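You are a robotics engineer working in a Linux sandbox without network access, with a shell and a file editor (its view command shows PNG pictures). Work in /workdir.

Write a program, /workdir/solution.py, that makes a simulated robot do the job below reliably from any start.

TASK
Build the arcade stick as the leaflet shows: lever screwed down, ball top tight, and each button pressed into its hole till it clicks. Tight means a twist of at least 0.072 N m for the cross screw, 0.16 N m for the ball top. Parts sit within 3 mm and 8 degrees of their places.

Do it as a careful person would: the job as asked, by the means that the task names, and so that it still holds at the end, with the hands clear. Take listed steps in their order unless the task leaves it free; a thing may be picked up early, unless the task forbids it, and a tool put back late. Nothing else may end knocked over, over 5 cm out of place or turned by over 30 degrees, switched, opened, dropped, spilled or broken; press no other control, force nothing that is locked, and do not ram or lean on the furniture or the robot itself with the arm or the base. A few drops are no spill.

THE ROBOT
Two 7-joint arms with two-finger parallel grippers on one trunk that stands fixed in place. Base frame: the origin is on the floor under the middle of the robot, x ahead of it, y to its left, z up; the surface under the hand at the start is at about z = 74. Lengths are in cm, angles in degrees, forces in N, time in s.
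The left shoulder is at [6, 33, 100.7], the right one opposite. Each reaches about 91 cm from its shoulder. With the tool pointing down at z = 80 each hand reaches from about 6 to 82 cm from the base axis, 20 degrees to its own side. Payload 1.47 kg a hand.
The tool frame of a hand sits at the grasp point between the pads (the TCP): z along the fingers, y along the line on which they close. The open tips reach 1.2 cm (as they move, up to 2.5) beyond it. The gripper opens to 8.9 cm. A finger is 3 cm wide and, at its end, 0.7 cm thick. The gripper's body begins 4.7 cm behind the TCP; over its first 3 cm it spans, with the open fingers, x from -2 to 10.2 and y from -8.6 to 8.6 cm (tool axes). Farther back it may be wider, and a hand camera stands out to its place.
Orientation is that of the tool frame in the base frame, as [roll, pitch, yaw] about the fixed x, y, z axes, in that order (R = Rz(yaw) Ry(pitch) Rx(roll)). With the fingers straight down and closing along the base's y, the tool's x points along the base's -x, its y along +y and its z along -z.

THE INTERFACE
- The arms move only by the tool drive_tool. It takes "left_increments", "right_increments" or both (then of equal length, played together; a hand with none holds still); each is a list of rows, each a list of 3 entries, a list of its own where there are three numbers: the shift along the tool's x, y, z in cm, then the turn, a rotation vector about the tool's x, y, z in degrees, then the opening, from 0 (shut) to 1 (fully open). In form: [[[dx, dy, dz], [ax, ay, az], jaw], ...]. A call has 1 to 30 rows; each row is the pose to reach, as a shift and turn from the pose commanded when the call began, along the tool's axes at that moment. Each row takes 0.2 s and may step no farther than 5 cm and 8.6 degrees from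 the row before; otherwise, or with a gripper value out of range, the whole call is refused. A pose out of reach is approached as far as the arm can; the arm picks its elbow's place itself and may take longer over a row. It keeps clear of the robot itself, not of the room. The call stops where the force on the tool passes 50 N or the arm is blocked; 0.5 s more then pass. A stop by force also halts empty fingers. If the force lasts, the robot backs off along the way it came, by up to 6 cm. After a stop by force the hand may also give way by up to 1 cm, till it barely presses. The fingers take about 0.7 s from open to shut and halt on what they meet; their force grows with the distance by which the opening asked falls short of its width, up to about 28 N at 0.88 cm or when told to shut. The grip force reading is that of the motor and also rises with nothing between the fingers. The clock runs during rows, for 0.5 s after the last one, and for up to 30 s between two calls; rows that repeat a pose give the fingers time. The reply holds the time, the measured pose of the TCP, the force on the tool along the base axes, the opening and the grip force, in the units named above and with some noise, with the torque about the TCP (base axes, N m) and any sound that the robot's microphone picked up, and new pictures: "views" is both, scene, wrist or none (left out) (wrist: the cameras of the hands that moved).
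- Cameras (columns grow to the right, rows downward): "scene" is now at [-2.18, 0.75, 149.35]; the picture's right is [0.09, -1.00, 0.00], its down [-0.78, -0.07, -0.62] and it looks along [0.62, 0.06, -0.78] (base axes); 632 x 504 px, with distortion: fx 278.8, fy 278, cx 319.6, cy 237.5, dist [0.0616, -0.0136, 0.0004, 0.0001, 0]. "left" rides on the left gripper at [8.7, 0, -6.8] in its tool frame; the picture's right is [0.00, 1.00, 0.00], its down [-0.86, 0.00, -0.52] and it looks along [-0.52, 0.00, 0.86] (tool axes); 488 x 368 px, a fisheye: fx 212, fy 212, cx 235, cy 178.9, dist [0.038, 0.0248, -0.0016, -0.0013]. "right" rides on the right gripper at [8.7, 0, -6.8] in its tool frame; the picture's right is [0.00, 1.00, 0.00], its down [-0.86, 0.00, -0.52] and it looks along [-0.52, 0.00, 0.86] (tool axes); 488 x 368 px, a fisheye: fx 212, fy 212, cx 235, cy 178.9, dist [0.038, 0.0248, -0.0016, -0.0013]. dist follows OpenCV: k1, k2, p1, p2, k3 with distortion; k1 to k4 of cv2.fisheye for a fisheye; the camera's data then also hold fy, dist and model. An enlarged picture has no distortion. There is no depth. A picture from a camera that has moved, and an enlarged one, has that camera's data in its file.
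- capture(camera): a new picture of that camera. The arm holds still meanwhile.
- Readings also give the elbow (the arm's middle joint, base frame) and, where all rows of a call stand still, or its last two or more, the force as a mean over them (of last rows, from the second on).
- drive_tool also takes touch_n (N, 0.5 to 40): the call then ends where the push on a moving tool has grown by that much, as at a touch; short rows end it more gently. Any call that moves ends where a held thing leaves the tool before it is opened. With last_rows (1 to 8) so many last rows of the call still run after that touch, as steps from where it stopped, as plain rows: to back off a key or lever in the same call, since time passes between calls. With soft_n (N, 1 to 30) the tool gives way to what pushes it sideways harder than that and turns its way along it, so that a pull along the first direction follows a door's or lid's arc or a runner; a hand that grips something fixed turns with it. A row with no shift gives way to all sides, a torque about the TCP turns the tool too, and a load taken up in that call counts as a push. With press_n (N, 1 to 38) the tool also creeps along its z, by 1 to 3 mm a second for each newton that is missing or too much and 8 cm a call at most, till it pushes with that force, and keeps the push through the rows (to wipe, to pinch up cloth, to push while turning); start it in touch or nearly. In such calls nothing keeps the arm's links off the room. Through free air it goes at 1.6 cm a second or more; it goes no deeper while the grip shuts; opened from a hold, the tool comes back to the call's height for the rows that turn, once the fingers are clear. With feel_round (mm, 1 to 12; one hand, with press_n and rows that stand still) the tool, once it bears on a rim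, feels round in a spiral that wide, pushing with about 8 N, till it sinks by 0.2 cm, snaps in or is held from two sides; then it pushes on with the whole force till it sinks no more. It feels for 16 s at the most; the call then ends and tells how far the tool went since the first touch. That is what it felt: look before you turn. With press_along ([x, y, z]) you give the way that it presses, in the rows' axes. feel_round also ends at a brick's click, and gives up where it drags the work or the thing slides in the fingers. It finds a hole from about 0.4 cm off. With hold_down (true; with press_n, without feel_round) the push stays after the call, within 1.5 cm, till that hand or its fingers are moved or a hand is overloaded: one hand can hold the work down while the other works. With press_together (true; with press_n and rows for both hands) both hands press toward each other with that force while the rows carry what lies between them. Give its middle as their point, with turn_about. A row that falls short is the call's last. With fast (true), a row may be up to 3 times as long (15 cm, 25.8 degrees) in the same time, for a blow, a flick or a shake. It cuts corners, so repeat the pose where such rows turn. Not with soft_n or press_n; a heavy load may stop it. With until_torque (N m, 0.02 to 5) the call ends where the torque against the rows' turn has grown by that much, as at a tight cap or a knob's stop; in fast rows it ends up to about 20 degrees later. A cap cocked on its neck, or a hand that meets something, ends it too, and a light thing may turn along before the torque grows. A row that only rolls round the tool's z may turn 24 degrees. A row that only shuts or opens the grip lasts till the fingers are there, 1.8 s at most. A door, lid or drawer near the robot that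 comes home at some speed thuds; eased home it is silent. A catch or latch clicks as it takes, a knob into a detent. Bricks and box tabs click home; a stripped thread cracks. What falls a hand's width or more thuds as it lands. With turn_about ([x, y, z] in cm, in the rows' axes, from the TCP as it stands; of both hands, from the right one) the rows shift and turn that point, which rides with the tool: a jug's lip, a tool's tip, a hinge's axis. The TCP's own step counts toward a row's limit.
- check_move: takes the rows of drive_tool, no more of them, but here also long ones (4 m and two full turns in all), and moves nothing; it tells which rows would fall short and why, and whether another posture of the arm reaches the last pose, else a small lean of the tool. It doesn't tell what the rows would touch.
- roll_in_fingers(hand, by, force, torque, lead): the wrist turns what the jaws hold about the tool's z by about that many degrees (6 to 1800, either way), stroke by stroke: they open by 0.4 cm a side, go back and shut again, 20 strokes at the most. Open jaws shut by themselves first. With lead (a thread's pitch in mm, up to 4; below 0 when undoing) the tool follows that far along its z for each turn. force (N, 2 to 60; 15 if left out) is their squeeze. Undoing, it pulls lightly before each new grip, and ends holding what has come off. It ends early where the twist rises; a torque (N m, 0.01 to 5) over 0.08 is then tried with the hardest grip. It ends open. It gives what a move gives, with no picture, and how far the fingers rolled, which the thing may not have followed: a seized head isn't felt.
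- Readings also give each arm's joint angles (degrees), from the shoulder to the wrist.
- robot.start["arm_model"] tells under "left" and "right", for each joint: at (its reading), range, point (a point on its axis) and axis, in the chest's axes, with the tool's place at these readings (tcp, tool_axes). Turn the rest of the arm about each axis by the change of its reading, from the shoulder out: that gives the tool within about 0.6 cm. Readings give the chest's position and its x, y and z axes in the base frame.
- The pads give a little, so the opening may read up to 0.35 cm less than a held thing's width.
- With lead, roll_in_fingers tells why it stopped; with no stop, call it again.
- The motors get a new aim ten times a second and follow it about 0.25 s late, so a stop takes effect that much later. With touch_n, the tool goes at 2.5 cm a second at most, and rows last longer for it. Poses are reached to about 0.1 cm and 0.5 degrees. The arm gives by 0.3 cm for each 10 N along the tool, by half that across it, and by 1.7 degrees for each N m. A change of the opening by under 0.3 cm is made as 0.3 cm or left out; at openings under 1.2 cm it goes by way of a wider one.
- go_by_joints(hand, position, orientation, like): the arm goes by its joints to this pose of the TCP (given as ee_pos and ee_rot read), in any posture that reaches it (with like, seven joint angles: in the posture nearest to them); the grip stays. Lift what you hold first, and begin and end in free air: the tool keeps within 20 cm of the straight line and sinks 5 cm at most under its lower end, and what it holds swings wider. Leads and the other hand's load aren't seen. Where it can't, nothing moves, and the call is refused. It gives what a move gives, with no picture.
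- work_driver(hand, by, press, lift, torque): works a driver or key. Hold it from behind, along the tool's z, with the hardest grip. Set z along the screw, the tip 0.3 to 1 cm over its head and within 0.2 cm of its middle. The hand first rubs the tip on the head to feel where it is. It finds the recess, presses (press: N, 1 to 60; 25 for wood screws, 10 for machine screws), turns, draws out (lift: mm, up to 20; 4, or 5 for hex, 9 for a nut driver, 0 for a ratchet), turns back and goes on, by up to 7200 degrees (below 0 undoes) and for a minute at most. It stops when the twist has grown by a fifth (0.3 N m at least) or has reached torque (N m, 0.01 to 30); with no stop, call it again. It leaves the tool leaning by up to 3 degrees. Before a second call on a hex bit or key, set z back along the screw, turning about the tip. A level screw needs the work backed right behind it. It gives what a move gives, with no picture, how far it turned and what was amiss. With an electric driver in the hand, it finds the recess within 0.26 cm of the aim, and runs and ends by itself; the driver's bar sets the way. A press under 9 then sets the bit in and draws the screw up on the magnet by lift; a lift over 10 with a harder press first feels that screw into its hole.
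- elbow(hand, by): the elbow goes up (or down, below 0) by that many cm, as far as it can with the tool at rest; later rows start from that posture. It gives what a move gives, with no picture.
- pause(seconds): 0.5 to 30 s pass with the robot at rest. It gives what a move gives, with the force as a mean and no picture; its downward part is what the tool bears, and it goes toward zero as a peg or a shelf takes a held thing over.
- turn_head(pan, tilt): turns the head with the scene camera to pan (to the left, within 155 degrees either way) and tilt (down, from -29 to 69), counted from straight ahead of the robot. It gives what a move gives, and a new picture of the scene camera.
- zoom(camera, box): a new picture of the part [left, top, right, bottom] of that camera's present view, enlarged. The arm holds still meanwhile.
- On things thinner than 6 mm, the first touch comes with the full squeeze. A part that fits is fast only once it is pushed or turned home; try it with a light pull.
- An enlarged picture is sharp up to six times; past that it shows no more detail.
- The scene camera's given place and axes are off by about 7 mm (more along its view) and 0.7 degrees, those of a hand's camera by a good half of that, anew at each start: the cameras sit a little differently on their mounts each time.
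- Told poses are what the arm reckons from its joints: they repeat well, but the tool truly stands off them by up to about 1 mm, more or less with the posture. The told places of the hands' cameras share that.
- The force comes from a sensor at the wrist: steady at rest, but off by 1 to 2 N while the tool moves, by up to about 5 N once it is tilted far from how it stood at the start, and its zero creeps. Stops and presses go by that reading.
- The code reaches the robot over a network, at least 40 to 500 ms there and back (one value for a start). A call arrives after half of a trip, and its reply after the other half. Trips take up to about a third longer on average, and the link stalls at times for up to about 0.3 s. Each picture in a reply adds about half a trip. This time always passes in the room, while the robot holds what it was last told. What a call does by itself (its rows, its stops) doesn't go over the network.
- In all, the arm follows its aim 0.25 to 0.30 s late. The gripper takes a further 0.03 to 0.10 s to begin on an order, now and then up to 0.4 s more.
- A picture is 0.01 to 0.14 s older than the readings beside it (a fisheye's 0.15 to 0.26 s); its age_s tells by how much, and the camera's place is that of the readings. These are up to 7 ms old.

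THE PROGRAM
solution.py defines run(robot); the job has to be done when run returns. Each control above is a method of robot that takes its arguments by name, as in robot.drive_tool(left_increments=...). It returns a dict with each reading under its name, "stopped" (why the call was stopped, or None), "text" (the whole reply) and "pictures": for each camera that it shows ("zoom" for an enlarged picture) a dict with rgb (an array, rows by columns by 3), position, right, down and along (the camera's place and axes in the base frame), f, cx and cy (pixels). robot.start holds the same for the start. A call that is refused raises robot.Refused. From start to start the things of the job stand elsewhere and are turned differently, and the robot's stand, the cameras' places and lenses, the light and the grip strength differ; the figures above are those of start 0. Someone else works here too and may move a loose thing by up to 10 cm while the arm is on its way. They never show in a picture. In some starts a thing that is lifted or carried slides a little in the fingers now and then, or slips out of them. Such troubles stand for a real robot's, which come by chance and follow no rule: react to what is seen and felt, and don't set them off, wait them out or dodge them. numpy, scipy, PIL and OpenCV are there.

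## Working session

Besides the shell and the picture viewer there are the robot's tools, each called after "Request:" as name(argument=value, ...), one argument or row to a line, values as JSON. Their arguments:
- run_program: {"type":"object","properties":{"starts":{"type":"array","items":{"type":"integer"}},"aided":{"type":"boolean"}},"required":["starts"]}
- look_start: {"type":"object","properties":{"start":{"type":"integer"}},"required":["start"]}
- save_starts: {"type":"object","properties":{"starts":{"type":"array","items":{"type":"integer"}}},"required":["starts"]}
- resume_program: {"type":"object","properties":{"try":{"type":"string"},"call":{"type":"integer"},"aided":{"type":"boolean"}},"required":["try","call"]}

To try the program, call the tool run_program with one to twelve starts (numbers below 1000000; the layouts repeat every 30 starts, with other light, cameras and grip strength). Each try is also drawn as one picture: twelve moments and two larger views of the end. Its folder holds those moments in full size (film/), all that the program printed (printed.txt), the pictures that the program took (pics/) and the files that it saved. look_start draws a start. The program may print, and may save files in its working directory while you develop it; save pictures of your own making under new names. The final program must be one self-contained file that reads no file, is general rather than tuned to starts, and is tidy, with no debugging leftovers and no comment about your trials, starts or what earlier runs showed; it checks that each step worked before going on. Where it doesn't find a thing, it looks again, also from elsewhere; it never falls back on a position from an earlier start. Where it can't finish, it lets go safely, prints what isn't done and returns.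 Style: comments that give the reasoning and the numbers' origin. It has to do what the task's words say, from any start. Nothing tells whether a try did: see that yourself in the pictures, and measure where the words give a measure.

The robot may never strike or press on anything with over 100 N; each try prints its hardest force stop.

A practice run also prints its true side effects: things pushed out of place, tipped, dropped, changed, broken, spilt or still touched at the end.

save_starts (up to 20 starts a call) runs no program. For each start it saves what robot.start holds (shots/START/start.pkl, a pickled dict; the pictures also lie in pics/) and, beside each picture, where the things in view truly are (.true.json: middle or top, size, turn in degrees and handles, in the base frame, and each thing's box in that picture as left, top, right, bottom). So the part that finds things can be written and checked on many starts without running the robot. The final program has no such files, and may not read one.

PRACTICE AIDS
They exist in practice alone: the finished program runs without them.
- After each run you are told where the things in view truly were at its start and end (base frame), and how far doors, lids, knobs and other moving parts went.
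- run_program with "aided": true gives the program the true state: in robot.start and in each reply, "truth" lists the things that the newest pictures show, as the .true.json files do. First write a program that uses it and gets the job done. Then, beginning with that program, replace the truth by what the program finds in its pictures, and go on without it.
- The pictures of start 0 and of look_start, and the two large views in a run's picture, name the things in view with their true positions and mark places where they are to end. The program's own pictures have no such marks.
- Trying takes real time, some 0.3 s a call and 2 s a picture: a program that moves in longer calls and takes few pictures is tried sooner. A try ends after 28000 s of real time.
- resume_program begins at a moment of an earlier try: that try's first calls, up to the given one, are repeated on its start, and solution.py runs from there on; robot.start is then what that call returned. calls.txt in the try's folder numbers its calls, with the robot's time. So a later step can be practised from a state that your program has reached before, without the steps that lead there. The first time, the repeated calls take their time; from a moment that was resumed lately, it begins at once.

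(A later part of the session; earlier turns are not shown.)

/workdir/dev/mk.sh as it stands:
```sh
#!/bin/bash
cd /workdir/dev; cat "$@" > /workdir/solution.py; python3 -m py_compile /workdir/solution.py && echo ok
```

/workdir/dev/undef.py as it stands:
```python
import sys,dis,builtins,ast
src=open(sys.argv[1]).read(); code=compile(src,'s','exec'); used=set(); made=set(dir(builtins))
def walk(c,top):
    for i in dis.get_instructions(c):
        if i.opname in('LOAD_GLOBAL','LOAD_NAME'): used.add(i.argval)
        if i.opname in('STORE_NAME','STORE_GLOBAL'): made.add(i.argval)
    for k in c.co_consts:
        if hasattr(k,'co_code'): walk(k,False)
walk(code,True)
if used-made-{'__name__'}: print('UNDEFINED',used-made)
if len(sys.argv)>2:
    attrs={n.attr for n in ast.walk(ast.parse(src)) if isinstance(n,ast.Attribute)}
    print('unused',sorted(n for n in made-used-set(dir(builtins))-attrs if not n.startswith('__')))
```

Request:
resume_program(
  try="041_start221",
  call=435,
  aided=true,
)

```text
start 221: the program ran to its end; ended at 1072 s after 274 calls; force stops 0; side effects: stick tools power is still touched; picture: runs/042_start221/film.png
truly, at the start (base frame, cm): arcade stick case middle [71.5, 3.1, 76.6], turned 89.0 degrees; joystick lever middle [56.2, 3.2, 77.7], turned -169.0 degrees; dust washer middle [68.9, 33.5, 76.9], turned -67.0 degrees; ball top middle [78.8, 42.4, 75.7], turned -23.0 degrees; pink push button middle [65.8, -18.9, 75.6], turned -169.0 degrees; white push button middle [52.6, -33.6, 75.6], turned 16.0 degrees; green push button middle [64.9, -30.5, 75.6], turned -149.0 degrees; blue push button middle [49.6, -14.7, 75.6], turned 70.0 degrees; red push button middle [78.5, -20.0, 75.6], turned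 175.0 degrees; grey push button middle [68.0, -40.1, 75.6], turned -154.0 degrees; orange push button middle [55.5, -15.2, 75.6], turned -124.0 degrees; yellow push button middle [51.5, -22.6, 75.6], turned 122.0 degrees; electric cross screwdriver middle [54.5, 32.4, 89.9], turned -61.0 degrees; way bar (green end pushed in: it drives in; red: o middle [54.1, 32.2, 84.8], slid to 0.5 (shut -0.5, open 0.5); electric cross screwdriver shaft middle [54.6, 32.5, 79.5], turned to -0.0 degrees (shut 0.0, open 360.0); tool block middle [54.6, 32.5, 77.5], turned -61.0 degrees
truly, at the end (base frame, cm): arcade stick case middle [58.1, 5.5, 76.6], turned 74.0 degrees; joystick lever middle [55.8, -2.3, 79.9], turned 74.0 degrees; dust washer middle [68.9, 33.5, 76.9], turned -67.0 degrees; cross screw middle [59.0, -3.2, 79.0], turned 43.0 degrees; ball top middle [78.8, 42.4, 75.7], turned -23.0 degrees; pink push button middle [65.8, -18.9, 75.6], turned -169.0 degrees; white push button middle [52.6, -33.6, 75.6], turned 16.0 degrees; green push button middle [64.9, -30.5, 75.6], turned -149.0 degrees; blue push button middle [49.6, -14.7, 75.6], turned 70.0 degrees; red push button middle [78.5, -20.0, 75.6], turned 175.0 degrees; grey push button middle [68.0, -40.1, 75.6], turned -154.0 degrees; orange push button middle [55.5, -15.2, 75.6], turned -124.0 degrees; yellow push button middle [51.5, -22.6, 75.6], turned 122.0 degrees; electric cross screwdriver middle [58.9, -3.0, 98.0], turned -136.0 degrees; way bar (green end pushed in: it drives in; red: o middle [58.5, -2.7, 92.9], slid to 0.5 (shut -0.5, open 0.5); electric cross screwdriver shaft middle [58.8, -3.0, 87.6], turned to -4686.2 degrees (shut 0.0, open 360.0)
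truly, parts that move: way bar (green end pushed in: it drives in; red: o slides from -5 (shut) to 5 (open) mm: 5 at the start, 5 to 5 on the way, 5 at the end; electric cross screwdriver shaft turns from 0 (shut) to 360 (open) degrees: -0 at the start, -4686.2 to -0 on the way, -4686.2 at the end
Setback: test.
```

```bash
cd /workdir && cut -c1-170 runs/042_start221/log.txt
```

```text
[359 649s] STEP survey (real 483)
[359 649s] STEP bring_case_within_reach (real 483)
[359 649s] STEP set_lever_in lever (real 483)
[359 649s] STEP set_screw_in first screw (real 483)
[359 649s] Setback: test.
[445 739s]  sight l driver #1 q 0.79 err [0.02 0.02 0.02] tilt 0.0/0 tip [-0.08 -0.08  0.02] yaw -0.3
[455 769s]  inspect red [ 78.48 -20.34  74.  ] True #2 q 0.33 err [-0.11  0.11 -0.12] tilt 180.0/0
[461 783s]  inspect ball [78.89 42.5  75.66] True #3 q 0.98 err [ 0.01 -0.   -0.05] tilt 0.0/0
[467 794s]  sight r case #4 q 1.00 err [ 0.05 -0.07  0.06] tilt 0.0/0 yaw -0.6
[469 795s]  seat first screw False h -0.15 #5 q 0.44 err [ 0.47 -0.13 -1.02] tilt 0.0/39
[477 804s]  hole first screw True #6 q 0.77 err [0.02 0.06 0.05] tilt 39.4/39
[477 804s]  inspect second screw [90.5  14.5  74.35] False #7 q 0.77 err [0.02 0.06 0.05] tilt 39.4/39
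[488 825s]  inspect second screw [68.7  44.1  74.35] True #9 q 0.46 err [-0.02 -0.03 -0.08] tilt 80.0/79
[488 825s]  survey []
[492 832s]  sight l first screw #10 q 0.71 err [-0.01  0.1   0.06] tilt 39.4/39
[495 838s]  grip first screw l lean 0 reach 58 w 0.87 at [52.83 -1.46 82.39]
[499 849s]   lower touch off [0.   0.03 0.37] F [-2.2 -0.5  0.4]
[501 852s]  set down [36.1   7.05 80.86]
[509 864s]  inspect first screw [35.99  5.92 74.37] True #12 q 0.57 err [0.05 0.07 0.05] tilt 80.0/80
[517 880s]  sight r first screw #13 q 0.75 err [ 0.02 -0.07  0.07] tilt 80.0/80
[519 884s]   lower touch off [ 0.08 -0.04  0.07] F [-0.6  0.3  0.5]
[520 886s]  grip first screw r lean 0 reach 51 w 0.91 at [36.32  7.6  76.49]
[525 892s]  sight r case #14 q 0.99 err [-0.04 -0.12  0.11] tilt 0.0/0 yaw -0.6
[535 907s]  held first screw #15 q 0.84 hold [-1.06 -0.01  1.98] z [-0.01 -0.   -1.  ] err [-0.   -0.1   0.08] tilt 0.7/1
[539 911s]  held first screw #16 q 0.77 hold [-1.08  0.03  1.85] z [-0.01 -0.   -1.  ] err [ 0.01 -0.11  0.14] tilt 0.3/1
[543 913s]  sight r case #17 q 0.85 err [0.01 0.01 0.12] tilt 0.0/0 yaw -0.5
[548 919s]   lower free off [ 0.04 -0.02  0.02] F [-0.1  0.2 -0.1]
[553 925s]  seat first screw True h 0.56 #18 q 0.79 err [-0.01 -0.01  0.15] tilt 0.0/0
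[553 925s] STEP set_screw_in second screw (real 773)
[560 936s]  sight l second screw #19 q 0.74 err [-0.08 -0.07 -0.08] tilt 80.0/79
[562 940s]   lower touch off [-0.02 -0.07  0.15] F [-0.1 -0.5  0.2]
[563 942s]  grip second screw l lean 0 reach 65 w 0.87 at [69.29 45.49 76.52]
[568 950s]  sight l case #20 q 0.95 err [-0.01 -0.04  0.07] tilt 0.0/0 yaw -0.2
[578 965s]  held second screw #21 q 0.87 hold [-1.13  0.03  1.94] z [ 0.12  0.   -0.99] err [0.07 0.16 0.13] tilt 6.8/7
[582 970s]  held second screw #22 q 0.87 hold [-1.07 -0.    1.98] z [ 0.12 -0.   -0.99] err [-0.05  0.01  0.01] tilt 0.4/1
[586 972s]  sight l case #23 q 1.00 err [-0.02  0.08  0.01] tilt 0.0/0 yaw -0.3
[591 978s]   lower free off [0.   0.01 0.02] F [-0.3 -1.2 -0.6]
[596 984s]  seat second screw True h 0.61 #24 q 0.63 err [ 0.02 -0.01  0.09] tilt 0.0/0
[596 984s] STEP drive_screw first screw (real 846)
[600 989s]  sight l driver #25 q 0.86 err [0.08 0.04 0.09] tilt 0.0/0 tip [-0.02 -0.06  0.09] yaw -0.1
[603 996s]  grip driver l lean 0 reach 49 w 4.22 at [54.58 32.56 94.26]
[610 1005s]  held driver #27 q 0.81 hold [-0.08 -0.02 -0.2 ] z [-0.01 -0.   -1.  ] err [ 0.03 -0.05  0.28] tilt 0.6/0 tip [ 0.16 -0.12  0.28] yaw -0.2
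[614 1007s]  sight l case #28 q 1.00 err [ 0.01  0.08 -0.05] tilt 0.0/0 yaw -0.0
[617 1034s] work_driver | the twist has grown | click 0.0 | []
[618 1035s] STEP drive_screw second screw (real 922)
[624 1040s]  held driver #30 q 0.83 hold [-0.07 -0.02 -0.16] z [-0.01 -0.   -1.  ] err [ 0.05 -0.03  0.24] tilt 0.4/1 tip [ 0.13 -0.05  0.24] yaw 0.1
[628 1042s]  sight l case #31 q 1.00 err [-0.02  0.07 -0.08] tilt 0.0/0 yaw -0.3
[631 1071s] work_driver | the twist has grown | click 0.0 | []
[632 1072s] STEP put_driver_back (real 987)
[632 1072s] END real 987
```

```bash
cd /workdir/dev && cat p1_core.py
```

```text
"""Builds the arcade stick: lever, two screws, dust washer, ball top, eight buttons.

Lengths are in cm and angles in degrees, in the robot's base frame, unless said otherwise.
"""
import contextlib
import itertools
import math

import cv2
import numpy as np
from scipy import ndimage
from scipy.spatial.transform import Rotation

TABLE = 74.0                    # height of the table top, from the robot's description
UP = np.array([0.0, 0.0, 1.0])
LEVEL = np.eye(3)[:2]           # the two level directions
FULL_OPEN = 8.88                # the opening that the gripper reads when told 1


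class Failed(Exception):
    """A step did not work out; the text says which and how."""


class NoWay(Failed):
    """A hand has no clear path to where it should go."""


# ---------------------------------------------------------------- geometry

def turn(vector):
    """Rotation matrix (or matrices) of a rotation vector in degrees."""
    return Rotation.from_rotvec(np.array(vector, float), degrees=True).as_matrix()


def turn_of(matrix):
    """Rotation vector, in degrees, of a rotation matrix (or matrices)."""
    return Rotation.from_matrix(matrix).as_rotvec(degrees=True)


def heading(angle):
    """Level unit vector at this angle from the base's x."""
    return np.array([math.cos(math.radians(angle)), math.sin(math.radians(angle)), 0.0])


def bearing(vector):
    return math.degrees(math.atan2(vector[1], vector[0]))


def unit(vector):
    return vector / (np.linalg.norm(vector, axis=-1, keepdims=True) + 1e-12)


def level_gap(a, b):
    return math.hypot(a[0] - b[0], a[1] - b[1])


def at_height(point, z):
    return np.array([point[0], point[1], z], float)


def tilt_of(axes):
    return math.degrees(math.acos(np.clip(axes[2, 2], -1, 1)))


def wrap(angle, period=360.0):
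    return (angle + period / 2) % period - period / 2


def tool_axes(facing, lean=0.0):
    """Axes of a tool that points down with its camera toward `facing`.

    `lean` swings the fingertips toward `facing`, about the line on which the fingers close, so the
    pads stay upright and can still take an upright round thing.
    """
    return turn(facing * UP) @ np.diag([1.0, -1.0, -1.0]) @ turn([0, lean, 0])


def tip_reach(width):
    """How far the fingertips lie beyond the TCP; measured by touching the table at these openings."""
    return float(np.interp(width, [0, 0.8, 2.2, 3.6, 5.3, 7.0, 8.9], [2.47, 2.52, 2.54, 2.49, 2.25, 1.87, 1.25]))


# ---------------------------------------------------------------- the room, as far as the arms must avoid it

class Block:
    """An upright prism from the table to `top`: a rectangle with rounded corners (or a circle)."""

    def __init__(self, centre, top, length=0.0, width=0.0, yaw=0.0, radius=0.0):
        self.centre, self.top, self.radius = at_height(centre, 0.0), top, radius
        self.half = np.array([length, width]) / 2
        self.axes = turn(yaw * UP)[:2, :2]
        self.lean = np.zeros(2)     # how far its top is shifted from its foot

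    def level_distance(self, points):
        beyond = np.abs((points[..., :2] - self.centre[:2]) @ self.axes) - self.half
        outside = np.hypot(np.maximum(beyond[..., 0], 0), np.maximum(beyond[..., 1], 0))
        return outside + np.minimum(beyond.max(-1), 0) - self.radius

    def distance(self, points):
        aside, above = self.level_distance(points), points[..., 2] - self.top
        return np.hypot(np.maximum(aside, 0), np.maximum(above, 0)) + np.minimum(np.maximum(aside, above), 0)


class Room(dict):
    """The blocks that stand for each known thing, by the thing's name."""

    def blocks(self, skip=()):
        return [block for name, blocks in self.items() if name not in skip for block in blocks]

    def distance(self, points, skip=()):
        """Distance of each point from the nearest thing that isn't in `skip`."""
        flat = points.reshape(-1, 3)
        least = np.full(len(flat), 99.0)
        for block in self.blocks(skip):
            near = flat[:, 2] < block.top + 10      # 10 cm exceeds any sphere's radius with its margin
            least[near] = np.minimum(least[near], block.distance(flat[near]))
        return least.reshape(points.shape[:-1])


# ---------------------------------------------------------------- the arm

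# Spheres round the links, matched to the arm's outline in head camera pictures: the joint that
# carries the sphere (from 0), its place from the shoulder with all joints at zero (y outward), its
# radius. The radii include 1 cm for what that match may have missed.
ARM_SPHERES = np.array([
    (2, 0, 0, 12, 7), (2, 0, 0, 20, 7), (2, 3, -1, 27, 7), (3, 5.25, -1, 29.3, 7), (3, 5.25, 7, 29.3, 7),
    (3, 0, 8, 34, 6.5), (3, -2.5, 4, 39, 6.5), (3, -2.5, 0, 45, 6), (4, -2.5, 0, 51, 6), (4, -2.5, 5, 57, 6),
    (4, -2.5, 5, 63.5, 6.8), (5, -2.5, -1, 63.5, 6), (5, -10.1, 0, 63.5, 6), (5, -10.1, 0, 70, 5.2)])


def hand_spheres(width):
    """Spheres (x, y, z, radius in the tool frame) round a hand whose fingers stand `width` apart."""
    tip = tip_reach(width)
    spheres = [(0, -3, -6.9, 2.4), (0, 0, -6.9, 2.4), (0, 3, -6.9, 2.4),       # body
               (0, -2, -11, 3.5), (0, 2, -11, 3.5), (0, 0, -15, 4.2),
               (9.2, 0, -7.2, 2.4), (6.3, 0, -10.5, 1.2)]                       # camera and its stalk
    for side in (-1, 1):
        pad = width / 2
        spheres += [(-3.8, side * 1.5, z, 2.1) for z in (-9.4, -12)]            # counterweight
        spheres += [(x, side * (pad + 0.35), tip - back, 0.37)
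                    for x in (-1.15, -0.4, 0.4, 1.15) for back in (0.37, 1.2)]
        spheres += [(x, side * (pad + 0.5), tip - back, 0.7) for x in (-0.8, 0.8) for back in (2.2, 3.6)]
        spheres += [(0, side * (pad + 0.7), tip - 1.5, 0.6), (0, side * (pad + 0.8), tip - 5.4, 1.5),
                    (0, side * (pad + 2.9), tip - 7.2, 1.5)]                    # rib and knuckles
    return np.array(spheres)


class Arm:
    """Kinematics of one arm, from the model that the robot gives. Works on many postures at once."""

    def __init__(self, model, chest):
        self.low, self.high = np.array(model['range']).T
        axes, shift, points, directions = np.eye(3), np.zeros(3), [], []
        for point, axis, reading in zip(model['point'], model['axis'], model['at']):
            point, axis = np.array(point), unit(np.array(axis))
            points.append(axes @ point + shift + chest)
            directions.append(axes @ axis)
            back = turn(-reading * axis)
            shift, axes = shift + axes @ (point - back @ point), axes @ back
        self.points, self.directions = np.array(points), np.array(directions)
        self.tcp = axes @ model['tcp'] + shift + chest
        self.tool = Rotation.from_matrix(axes @ np.array(model['tool_axes']).T).as_matrix()
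        self.shoulder = self.points[0]
        self.side = np.sign(self.shoulder[1])       # the arms mirror each other
        self.cross = np.array([np.cross(np.eye(3), axis) for axis in self.directions])

    def links(self, joints):
        angles = np.radians(np.atleast_2d(joints))[:, :, None, None]
        steps = np.eye(3) + np.sin(angles) * self.cross + (1 - np.cos(angles)) * (self.cross @ self.cross)
        axes, shifts = np.empty_like(steps), np.empty(steps.shape[:3])
        rotation, shift = np.broadcast_to(np.eye(3), steps[:, 0].shape), 0.0
        for j, point in enumerate(self.points):
            shift = shift + (rotation @ (point - steps[:, j] @ point)[..., None])[..., 0]
            rotation = rotation @ steps[:, j]
            axes[:, j], shifts[:, j] = rotation, shift
        return axes, shifts

    def solve(self, joints, position, axes, rounds):
        """Least joint motion to these tool poses, which is how the robot itself follows rows.

        Returns the postures and how far each falls short (a radian counts as 20 cm).
        """
        joints = np.array(np.atleast_2d(joints), float)
        for done in range(rounds + 1):
            rotations, shifts = self.links(joints)
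            tcp = rotations[:, 6] @ self.tcp + shifts[:, 6]
            now = rotations[:, 6] @ self.tool
            error = np.hstack([position - tcp, 20 * np.radians(turn_of(axes @ now.transpose(0, 2, 1)))])
            if done == rounds:
                return joints, np.linalg.norm(error, axis=1)
            spin = np.einsum('njab,jb->nja', rotations, self.directions)
            pivot = np.einsum('njab,jb->nja', rotations, self.points) + shifts
            jacobian = np.concatenate([np.cross(spin, tcp[:, None] - pivot), 20 * spin], 2)
            damping = 0.5 + np.minimum((error ** 2).sum(1), 20)[:, None, None]      # or it overshoots near a straight joint
            pull = np.linalg.solve(jacobian.transpose(0, 2, 1) @ jacobian + damping * np.eye(6), error[..., None])
            step = np.degrees(jacobian @ pull)[..., 0]
            step *= np.minimum(1, 15 / (np.abs(step).max(1, keepdims=True) + 1e-9))
            joints = np.clip(joints + step, self.low, self.high)

    def polar(self, position, axes, last_joint=0.0):
        """A pose as (azimuth, radius, height, tilt about two level axes, yaw), seen from the shoulder.

        The yaw is the camera's side, from straight outward; it is unwound so as to match the last
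        joint, which is at its ends when the camera faces the shoulder.
        """
        azimuth = bearing(position - self.shoulder)
        local = turn(-azimuth * UP) @ axes
        swing = np.cross(-UP, local[:, 2])
        tilt = unit(swing) * math.degrees(math.atan2(np.linalg.norm(swing), -local[2, 2]))
        yaw, expected = bearing((turn(-tilt) @ local)[:, 0]), self.side * last_joint
        return np.array([azimuth, level_gap(position, self.shoulder), position[2], tilt[0], tilt[1],
                         expected + wrap(yaw - expected)])

    def poses(self, polar):
        """Positions and axes of an array of polar poses."""
        flat = polar.reshape(-1, 6)
        round_shoulder = turn(flat[:, :1] * UP)
        position = self.shoulder * [1, 1, 0] + round_shoulder[:, :, 0] * flat[:, 1:2] + flat[:, 2:3] * UP
        axes = round_shoulder @ turn(np.c_[flat[:, 3:5], np.zeros(len(flat))]) @ turn(flat[:, 5:] * UP)
        shape = polar.shape[:-1]
        return position.reshape(*shape, 3), (axes @ tool_axes(0)).reshape(*shape, 3, 3)

    def upright_postures(self, position, axes):
        """Postures with the elbow up that reach these poses, and how far each falls short."""
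        polar = np.array([self.polar(p, a) for p, a in zip(position, axes)])
        seed = np.tile([0.0, 15, 0, 95, 0, 70, 0], (len(polar), 1))
        seed[:, 0], seed[:, 6] = -self.side * polar[:, 0], self.side * polar[:, 5]
        return self.solve(seed, position, axes, 25)

    def strained(self, joints):
        """True where a joint is within 4 degrees of its end, or the arm nearly straight (J4 near 23) or folded."""
        return ((joints < self.low + 4) | (joints > self.high - 4)).any(-1) | (joints[..., 3] < 38) | (joints[..., 3] > 168)

    def spheres(self, joints, on_tool):
        """Centres and radii of the arm's spheres, followed by those of `on_tool`."""
        rotations, shifts = self.links(joints)
        link = np.r_[ARM_SPHERES[:, 0].astype(int), np.full(len(on_tool), 6)]
        at_zero = np.vstack([self.shoulder + ARM_SPHERES[:, 1:4] * [1, self.side, 1],
                             self.tcp + on_tool[:, :3] @ self.tool.T])
        centres = np.einsum('nsab,sb->nsa', rotations[:, link], at_zero) + shifts[:, link]
        return centres, np.r_[ARM_SPHERES[:, 4], on_tool[:, 3]]


# ---------------------------------------------------------------- moving a hand

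NOTHING = np.zeros((0, 4))
TRAVEL_MARGIN = 1.5     # room kept round the hand on its way; things are mapped to about 0.7 cm


class Hand:
    """One arm with its gripper: plans clear paths and drives them."""

    def __init__(self, robot, name, room, partings):
        self.robot, self.name, self.room, self.partings = robot, name, room, partings
        self.arm = Arm(robot.start['arm_model'][name], np.array(robot.start['chest position']))
        self.opening = FULL_OPEN    # the opening last asked for
        self.held = None            # the Held part, if any
        self.partner = None         # the other hand; only one works at a time
        self.heard = ''             # the sounds since this was last emptied
        self.read(robot.start)

    def read(self, reply):
        def value(key):
            return np.array(reply[f'{self.name}_{key}'], float)
        self.reply, self.position, self.joints = reply, value('ee_pos'), value('joint angles')
        self.axes = Rotation.from_euler('xyz', value('ee_rot'), degrees=True).as_matrix()
        self.width, self.force = float(value('width')), value('force')
        self.heard += str(reply.get('heard') or '')
        return reply

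    def to_base(self, point):
        return self.position + self.axes @ point

    def to_tool(self, point):
        return (point - self.position) @ self.axes

    def part_with(self):
        """Notes that the held part is gone, and returns its name."""
        held, self.held = self.held, None
        self.partings.insert(0, (held.name, held.pose(self)[0]))
        return held.name

    # ---- driving

    def rows(self, positions, spins):
        """Rows through these positions. They count from the measured pose, so errors don't add up."""
        jaw = float(np.clip(self.opening / FULL_OPEN, 0, 1))
        return {self.name + '_increments': [[self.to_tool(p).tolist(), s.tolist(), jaw] for p, s in zip(positions, spins)]}

    def drive(self, positions, axes, **options):
        """Drives through the poses, 30 rows to a call. Returns why it stopped, or None."""
        for first in range(0, len(positions), 30):
            rows = self.rows(positions[first:first + 30], turn_of(self.axes.T @ axes[first:first + 30]))
            try:
                reply = self.read(self.robot.drive_tool(**rows, **options))
            except self.robot.Refused as refusal:
                raise Failed(f'the {self.name} hand is not where it should be: {refusal}') from None
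            stopped = reply['stopped'] or 'out of reach' in reply['text'] and 'a pose was out of reach'
            if stopped and self.held and 'left the tool' in stopped:
                raise Failed(f'the {self.part_with()} has slipped out of the fingers')
            if stopped:
                return stopped
        return None

    def reaches(self, positions, axes):
        """The robot's own word on a path, for it also knows where it would meet itself. It takes 30 long rows."""
        spins = turn_of(self.axes.T @ axes)
        for before, spin in zip(spins[:-1], spins[1:]):
            if np.linalg.norm(spin - before) > 180:     # past half a turn it has to be told to go on the same way
                spin -= 360 * unit(spin)
        picked = np.linspace(len(positions) - 1, 0, min(30, len(positions))).round().astype(int)[::-1]
        try:
            return 'fall short' not in self.robot.check_move(**self.rows(positions[picked], spins[picked]))['text']
        except self.robot.Refused:
            return False

    def line(self, position, axes=None, step=2.0, about=np.zeros(3)):
        """Poses on the straight way from here; the tool point `about` goes straight while the tool turns."""
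        axes = self.axes if axes is None else axes
        start, end, spin = self.to_base(about), position + axes @ about, turn_of(self.axes.T @ axes)
        count = max(1, math.ceil(np.linalg.norm(end - start) / step), math.ceil(np.linalg.norm(spin) / 7))
        share = np.arange(1, count + 1)[:, None] / count
        turned = self.axes @ turn(share * spin)
        return start + share * (end - start) - turned @ about, turned

    def move(self, position, axes=None, step=2.0, about=np.zeros(3), **options):
        return self.drive(*self.line(position, axes, step, about), **options)

    def lower(self, position, axes, slowly, touch_n):
        """Goes down to a pose, or till it touches. A stop comes 0.25 s late, so the last stretch is slow."""
        # The wrist may have come to lie either way round, so the links are checked as they really stand.
        if np.min(self.clearances(self.arm.solve(self.joints, position, axes, 8)[0], NOTHING)) < -0.3:
            raise Failed(f'the {self.name} arm would come down on something')
        heights = np.arange(self.position[2] - position[2] - 0.5, slowly, -0.5)
        heights = np.r_[heights, np.arange(slowly, 0.01, -0.12), 0]
        return self.drive(position + np.outer(heights, UP), [axes] * len(heights), touch_n=touch_n)

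    def shift(self, by, **options):
        return self.move(self.position + by, **options)

    def hold(self, rows=3, **options):
        return self.drive([self.position] * rows, [self.axes] * rows, **options)

    def set_opening(self, width):
        self.opening = width
        self.hold(4)
        return self.width

    # ---- planning

    def clearances(self, joints, on_tool, skip=()):
        """For each posture, how near the arm and the spheres on its tool come to the things, and to the table."""
        centres, radii = self.arm.spheres(joints, on_tool)
        body = np.linalg.norm((centres - self.partner.arm.shoulder)[..., :2], axis=2) - 10      # the other arm's upper part
        return (np.minimum(self.room.distance(centres, skip), body) - radii).min(1), (centres[..., 2] - TABLE - radii).min(1)

    def rate(self, positions, axes, width, load=NOTHING, skip=()):
        """Clearance from the things at each pose with the elbow up; minus infinity where the pose can't be had."""
        joints, short = self.arm.upright_postures(positions, axes)
        things, table = self.clearances(joints, np.vstack([hand_spheres(width), load]), skip)
        return np.where((short < 0.05) & ~self.arm.strained(joints) & (table > 0.3), things, -np.inf)

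    def rehearse(self, positions, axes):
        """Postures along several paths (path, pose, ...) from here, and which paths can be followed."""
        joints, along = np.tile(self.joints, (len(positions), 1)), []
        able = np.ones(len(positions), bool)
        for k in range(positions.shape[1]):
            joints, short = self.arm.solve(joints, positions[:, k], axes[:, k], 3)
            # Where the wrist is nearly straight it has far to turn, and the robot takes its time over that.
            able &= short < np.where(np.abs(joints[:, 5]) < 15, 1.5, 0.3)
            able &= ((joints > self.arm.low + 1) & (joints < self.arm.high - 1)).all(1)
            along.append(joints)
        return np.stack(along, 1), able & (short < 0.3) & ~self.arm.strained(joints)

    def routes(self, goal):
        """Ways to a polar pose: straight, or up, round the shoulder and down, at several heights."""
        here = self.arm.polar(self.position, self.axes, self.joints[6])
        yield np.linspace(here, goal, 6)
        leaning = [math.hypot(*end[3:5]) > 18 for end in (here, goal)]
        for height, furthest, righted in itertools.product((84, 88, 93, 98, 104, 110), (80, 60, 48, 36), {False, *leaning}):
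            if height < max(here[2], goal[2]) - 5 or 80 > furthest > max(here[1], goal[1]):
                continue
            corners = np.array([here, here, here, goal, goal, goal])
            corners[2:4, 2] = np.maximum(corners[2:4, 2], height)
            corners[2:4, 1] = np.minimum(corners[2:4, 1], furthest)
            # A hand that leans runs out of reach as it rises, or its wrist comes straight and flips over.
            corners[2:4, 3:5] *= not righted
            for end, inner, leans in zip((1, 4), (2, 3), leaning):
                # Leave and arrive straight up and down, for as long as the arm can.
                rise = 3 if leans and righted else 99 if corners[end, 1] < 62 else 5
                corners[end, 2] = min(corners[inner, 2], corners[end, 2] + rise)
            yield corners

    @staticmethod
    def detours(routes):
        """The routes over again, with the two corners next to one end pushed aside by chance, to get round the driver."""
        chance = np.random.default_rng(0)
        for k in chance.integers(len(routes), size=160):
            corners, first = routes[k].copy(), chance.choice([1, 3])
            corners[first:first + 2] += chance.normal(size=6) * [10, 5, 3, 10, 10, 25] + chance.normal(size=(2, 6)) * 2
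            yield corners

    @staticmethod
    def sample(corners):
        """Polar poses along the corners, no farther apart than one row may step."""
        poses = []
        for a, b in zip(corners[:-1], corners[1:]):
            change = np.abs(b - a)
            shift = math.hypot(math.radians(change[0]) * max(a[1], b[1]), change[1], change[2])
            spin = abs(b[0] - a[0] + b[5] - a[5]) + math.hypot(change[3], change[4])
            spin += change[0] * math.radians(max(math.hypot(a[3], a[4]), math.hypot(b[3], b[4])))
            count = math.ceil(max(shift / 3.5, spin / 7.5) - 1e-6)
            poses += [a + (b - a) * k / count for k in range(1, count + 1)]
        return np.array(poses or [corners[-1]])

    def plan(self, position, axes, sink=0.0):
        """A clear path to a pose, as positions and axes, that leaves the arm room to `sink` there; None if there is none."""
        posture = self.arm.upright_postures(position[None], axes[None])[0][0]
        routes = list(self.routes(self.arm.polar(position, axes, posture[6])))
        return self.shortest(routes, posture, sink) or self.shortest(self.detours(routes), posture, sink)

    def shortest(self, routes, posture, sink):
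        """The shortest of these routes that is clear, if possible one that flips no joint over from `posture`."""
        paths = sorted(map(self.sample, routes), key=len)
        longest = len(paths[-1])
        positions, turned = self.arm.poses(np.array([np.pad(p, ((0, longest - len(p)), (0, 0)), 'edge') for p in paths]))
        joints, able = self.rehearse(positions, turned)
        sunk = self.arm.solve(joints[:, -1], positions[:, -1] - sink * UP, turned[:, -1], 5)[0]
        able &= np.minimum(*self.clearances(sunk, NOTHING)) > 0.2
        on_tool = np.vstack([hand_spheres(self.width), self.held.spheres()]) if self.held else hand_spheres(self.opening)
        flipped = (np.abs(joints[:, -1] - posture) > 90).any(1)
        for k in np.r_[np.flatnonzero(able & ~flipped), np.flatnonzero(able & flipped)]:
            count = len(paths[k])
            steps = np.vstack([self.joints, joints[k, :count]])
            halves = np.linspace(0, count, 2 * count + 1)
            postures = np.array([np.interp(halves, range(count + 1), angles) for angles in steps.T]).T
            clear = np.minimum(*self.clearances(postures, on_tool))
            # The full margin can't be had right at the ends, which lie close to the work.
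            asked = np.minimum.reduce([np.full(len(halves), TRAVEL_MARGIN), clear[0] - 0.3 + 0.2 * halves,
                                       max(clear[-1], 0.2) - 0.1 + 0.2 * (count - halves)])
            if (clear >= asked).all() and self.reaches(positions[k, :count], turned[k, :count]):
                return positions[k, :count], turned[k, :count]
        return None

    def travel(self, position, axes, sink=0.0):
        """Goes to a pose by a clear path, if need be by way of the rest pose. False if there is no way."""
        if not self.partner.rest():
            raise Failed(f'the {self.partner.name} hand cannot get out of the way')
        path = self.plan(position, axes, sink)
        if path is None and self.rest():
            path = self.plan(position, axes, sink)
        if path is None:
            return False
        stopped = self.drive(*path)
        if stopped:
            raise Failed(f'the {self.name} hand did not get through: {stopped}')
        return True

    def go(self, position, axes, sink=0.0):
        if not self.travel(position, axes, sink):
            raise NoWay(f'the {self.name} hand finds no clear way')

    def rest(self):
        """Goes high up beside the table's middle, out of the other arm's and the head camera's way.

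        Rows let the elbow wander, so there it is set upright again.
        """
        position = self.arm.shoulder + 26 * heading(32 * self.arm.side)
        position[2] = 108
        axes = tool_axes(32 * self.arm.side)
        path = self.plan(position, axes) if np.linalg.norm(position - self.position) > 2 else ([], [])
        if path is None:
            # With its wrist flipped the arm may not get there by rows, so it rises clear and goes on by its joints.
            here = self.arm.polar(self.position, self.axes)
            for corner in (here + [0, 0, 5, 0, 0, 0], [here[0], min(here[1], 55), 108, 0, 0, here[5]]):
                self.move(*self.arm.poses(np.array(corner)), touch_n=5)
        elif self.drive(*path):
            return False
        like = self.arm.upright_postures(position[None], axes[None])[0][0]
        for _ in range(3):      # the robot's own search for a way does not always succeed at once
            if np.abs(like - self.joints).max() > 12 and self.position[2] > 103:
                with contextlib.suppress(self.robot.Refused):
                    self.read(self.robot.go_by_joints(
                        hand=self.name, position=position.tolist(), like=like.tolist(),
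                        orientation=Rotation.from_matrix(axes).as_euler('xyz', degrees=True).tolist()))
        return np.linalg.norm(position - self.position) < 2
```

```bash
cd /workdir/dev && sed -n 1,150p p2_view.py; cp -r /workdir/dev/p?_*.py /tmp/bak_c9/ 2>/dev/null; mkdir -p /tmp/bak_c10 && cp p?_*.py /tmp/bak_c10/; ./mk.sh p?_*.py; python3 undef.py /workdir/solution.py 1; df -h /workdir | tail -1
```

```text
# ---------------------------------------------------------------- pictures

class View:
    """An enlarged picture (these have no distortion), with its camera's true place.

    `error` is how the camera sits on its mount: a turn and a shift along the camera's told axes.
    """

    def __init__(self, picture, error):
        self.rgb = picture['rgb'].astype(np.float32)
        self.told_eye = np.array(picture['position'], float)
        told = np.array([picture['right'], picture['down'], picture['along']], float).T
        self.told_axes = Rotation.from_matrix(told).as_matrix()
        self.f, self.centre = picture['f'], np.array([picture['cx'], picture['cy']])
        self.floor = 0.0        # what lies under this height is inside something, and can't be seen
        self.correct(error)

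    def correct(self, error):
        self.axes = self.told_axes @ turn(error[:3])
        self.eye = self.told_eye + self.told_axes @ error[3:]

    def project(self, points):
        local = (points - self.eye) @ self.axes
        return self.centre + self.f * local[..., :2] / np.maximum(local[..., 2:], 1e-3)

    def rays(self, pixels):
        flat = (np.asarray(pixels, float) - self.centre) / self.f
        return unit(np.concatenate([flat, np.ones_like(flat[..., :1])], -1) @ self.axes.T)

    def on_plane(self, pixels, z):
        rays = self.rays(pixels)
        return self.eye + rays * (z - self.eye[2]) / np.minimum(rays[..., 2:], -1e-3)

    def scale(self, point):
        """Pixels per cm at a point."""
        return self.f / ((point - self.eye) @ self.axes[:, 2])

    def shows(self, pixels, border=2):
        size = np.array(self.rgb.shape[1::-1])
        return ((pixels >= border) & (pixels <= size - 1 - border)).all(-1)

    def colours(self, pixels, image=None):
        """The picture's values at these pixels (an array of any shape), interpolated."""
        image = self.rgb if image is None else image
        grid = pixels.astype(np.float32).reshape(-1, *pixels.shape[-2:])
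        values = cv2.remap(image, grid[..., 0], grid[..., 1], cv2.INTER_LINEAR, borderMode=cv2.BORDER_REPLICATE)
        return values.reshape(*pixels.shape[:-1], *image.shape[2:])


class Camera:
    """Takes enlarged pictures of places in the room."""

    def __init__(self, robot, name, hand=None):
        self.robot, self.name, self.hand = robot, name, hand
        self.error = np.zeros(6)
        self.lens = robot.start['pictures'][name]
        self.place = self.lens['position'], np.array([self.lens[k] for k in ('right', 'down', 'along')]).T
        if hand:
            self.mount = hand.to_tool(self.place[0]), hand.axes.T @ self.place[1]

    def eyes(self, positions, axes):
        """Where a hand's camera is at these poses of the tool."""
        return positions + axes @ self.mount[0]

    def pixels(self, points):
        """Where points lie in the whole, distorted picture."""
        eye, axes = (self.hand.to_base(self.mount[0]), self.hand.axes @ self.mount[1]) if self.hand else self.place
        x, y, z = ((points - eye - axes @ self.error[3:]) @ axes @ turn(self.error[:3])).T
        k, off_axis = self.lens['dist'], np.hypot(x, y) + 1e-9
        if self.lens['model'] == 'fisheye':
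            angle = np.arctan2(off_axis, z)
            radius = angle * (1 + sum(k[i] * angle ** (2 * i + 2) for i in range(4)))
        else:
            radius = off_axis / z
            radius = radius * (1 + k[0] * radius ** 2 + k[1] * radius ** 4)
        return np.c_[self.lens['cx'] + self.lens['f'] * radius * x / off_axis,
                     self.lens['cy'] + self.lens['fy'] * radius * y / off_axis]

    def look(self, point, radius):
        """A picture that takes in `radius` round a point."""
        if self.hand:
            # Hand pictures are up to 0.26 s old, so the arm has to have been still for that long.
            self.hand.read(self.robot.pause(seconds=0.5))
        middle, *rim = self.pixels(np.vstack([point, point + radius * np.eye(3)]))
        size = np.array(self.lens['rgb'].shape[1::-1])
        half = np.clip(np.linalg.norm(rim - middle, axis=1).max(), 28, 130 if self.hand else 200)    # 28: enlarged six times
        middle = np.clip(middle, half, size - half)
        reply = self.robot.zoom(camera=self.name, box=np.r_[middle - half, middle + half].tolist())
        view = View(reply['pictures']['zoom'], self.error)
        view.tool = self.hand and (self.hand.position, self.hand.axes, self.hand.width)
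        view.load = self.hand.held.spheres() if self.hand and self.hand.held else NOTHING
        return view


# ---------------------------------------------------------------- fitting outlines to pictures

def circle(centre, radius, axes=np.eye(3), count=36):
    """Points of a circle about the z of `axes`, each with its tangent: an array (count, 2, 3)."""
    angles = (np.arange(count) + 0.5) * 2 * np.pi / count
    out = np.c_[np.cos(angles), np.sin(angles)] @ axes[:, :2].T
    return np.stack([centre + radius * out, np.cross(axes[:, 2], out)], 1)


def segment(start, end, count):
    """Points of a straight edge with their tangents, keeping off the corners."""
    share = np.linspace(0.1, 0.9, count)[:, None]
    return np.stack([start + share * (end - start), np.tile(unit(end - start), (count, 1))], 1)


def rectangle(centre, length, width, axes, count):
    corners = centre + (np.array([(1, -1), (1, 1), (-1, 1), (-1, -1), (1, -1)]) * [length / 2, width / 2]) @ axes[:, :2].T
    return np.vstack([segment(a, b, count) for a, b in zip(corners[:-1], corners[1:])])


def edge_normals(view, outline):
    """Pixels of an outline, and the normals that point out of it (seen from above, if it is level)."""
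    pixels = view.project(outline[:, 0])
    along = unit(view.project(outline[:, 0] + 0.01 * outline[:, 1]) - pixels)
    return pixels, np.c_[-along[:, 1], along[:, 0]]


def find_edges(view, outline, reach, rising=0):
    """For each point of an outline, the picture's best edge within `reach` pixels across it.

    `rising` is 1 where the picture must get lighter along the normal, -1 darker, 0 if either may be.
    Returns the edges' pixels, the normals, and the edges' strengths (grey levels per pixel).
    """
    pixels, normals = edge_normals(view, outline)
    reach = int(math.ceil(reach))
    across = np.arange(-reach - 4, reach + 5)
    spots = pixels[:, None] + across[:, None] * normals[:, None]
    along = normals[:, None, ::-1] * [1.5, -1.5]
    profile = np.mean([view.colours(spots + k * along) for k in (-1, 0, 1)], 0)
    slope = ndimage.gaussian_filter1d(profile, 1.2, axis=1, order=1, mode='nearest')
    rising = np.broadcast_to(rising, len(outline))[:, None]
    strength = np.where(rising == 0, np.sqrt((slope ** 2).mean(2)), rising * slope.mean(2))
    peak = (strength >= np.roll(strength, 1, 1)) & (strength > np.roll(strength, -1, 1)) & (np.abs(across) <= reach)
    # The root keeps a strong edge nearby from outbidding a fair one in the right place.
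    merit = np.where(peak, np.sqrt(np.maximum(strength, 0)) * np.exp(-(across / (reach + 1.0)) ** 2), 0)
    best, rows = np.clip(merit.argmax(1), 1, len(across) - 2), np.arange(len(outline))
    before, at, after = (strength[rows, best + k] for k in (-1, 0, 1))
    offset = across[best] + np.clip((after - before) / (4 * at - 2 * before - 2 * after + 1e-6), -1, 1)
    found = pixels + offset[:, None] * normals
    return found, normals, np.where((merit.max(1) > 0) & view.shows(found, 4), at, 0)


EDGE_FLOOR = 1.2    # grey levels per pixel; the grain of the pictures stays under this

ok
unused ['run']
/dev/vda        252G  9.6G   72G  12% /
```

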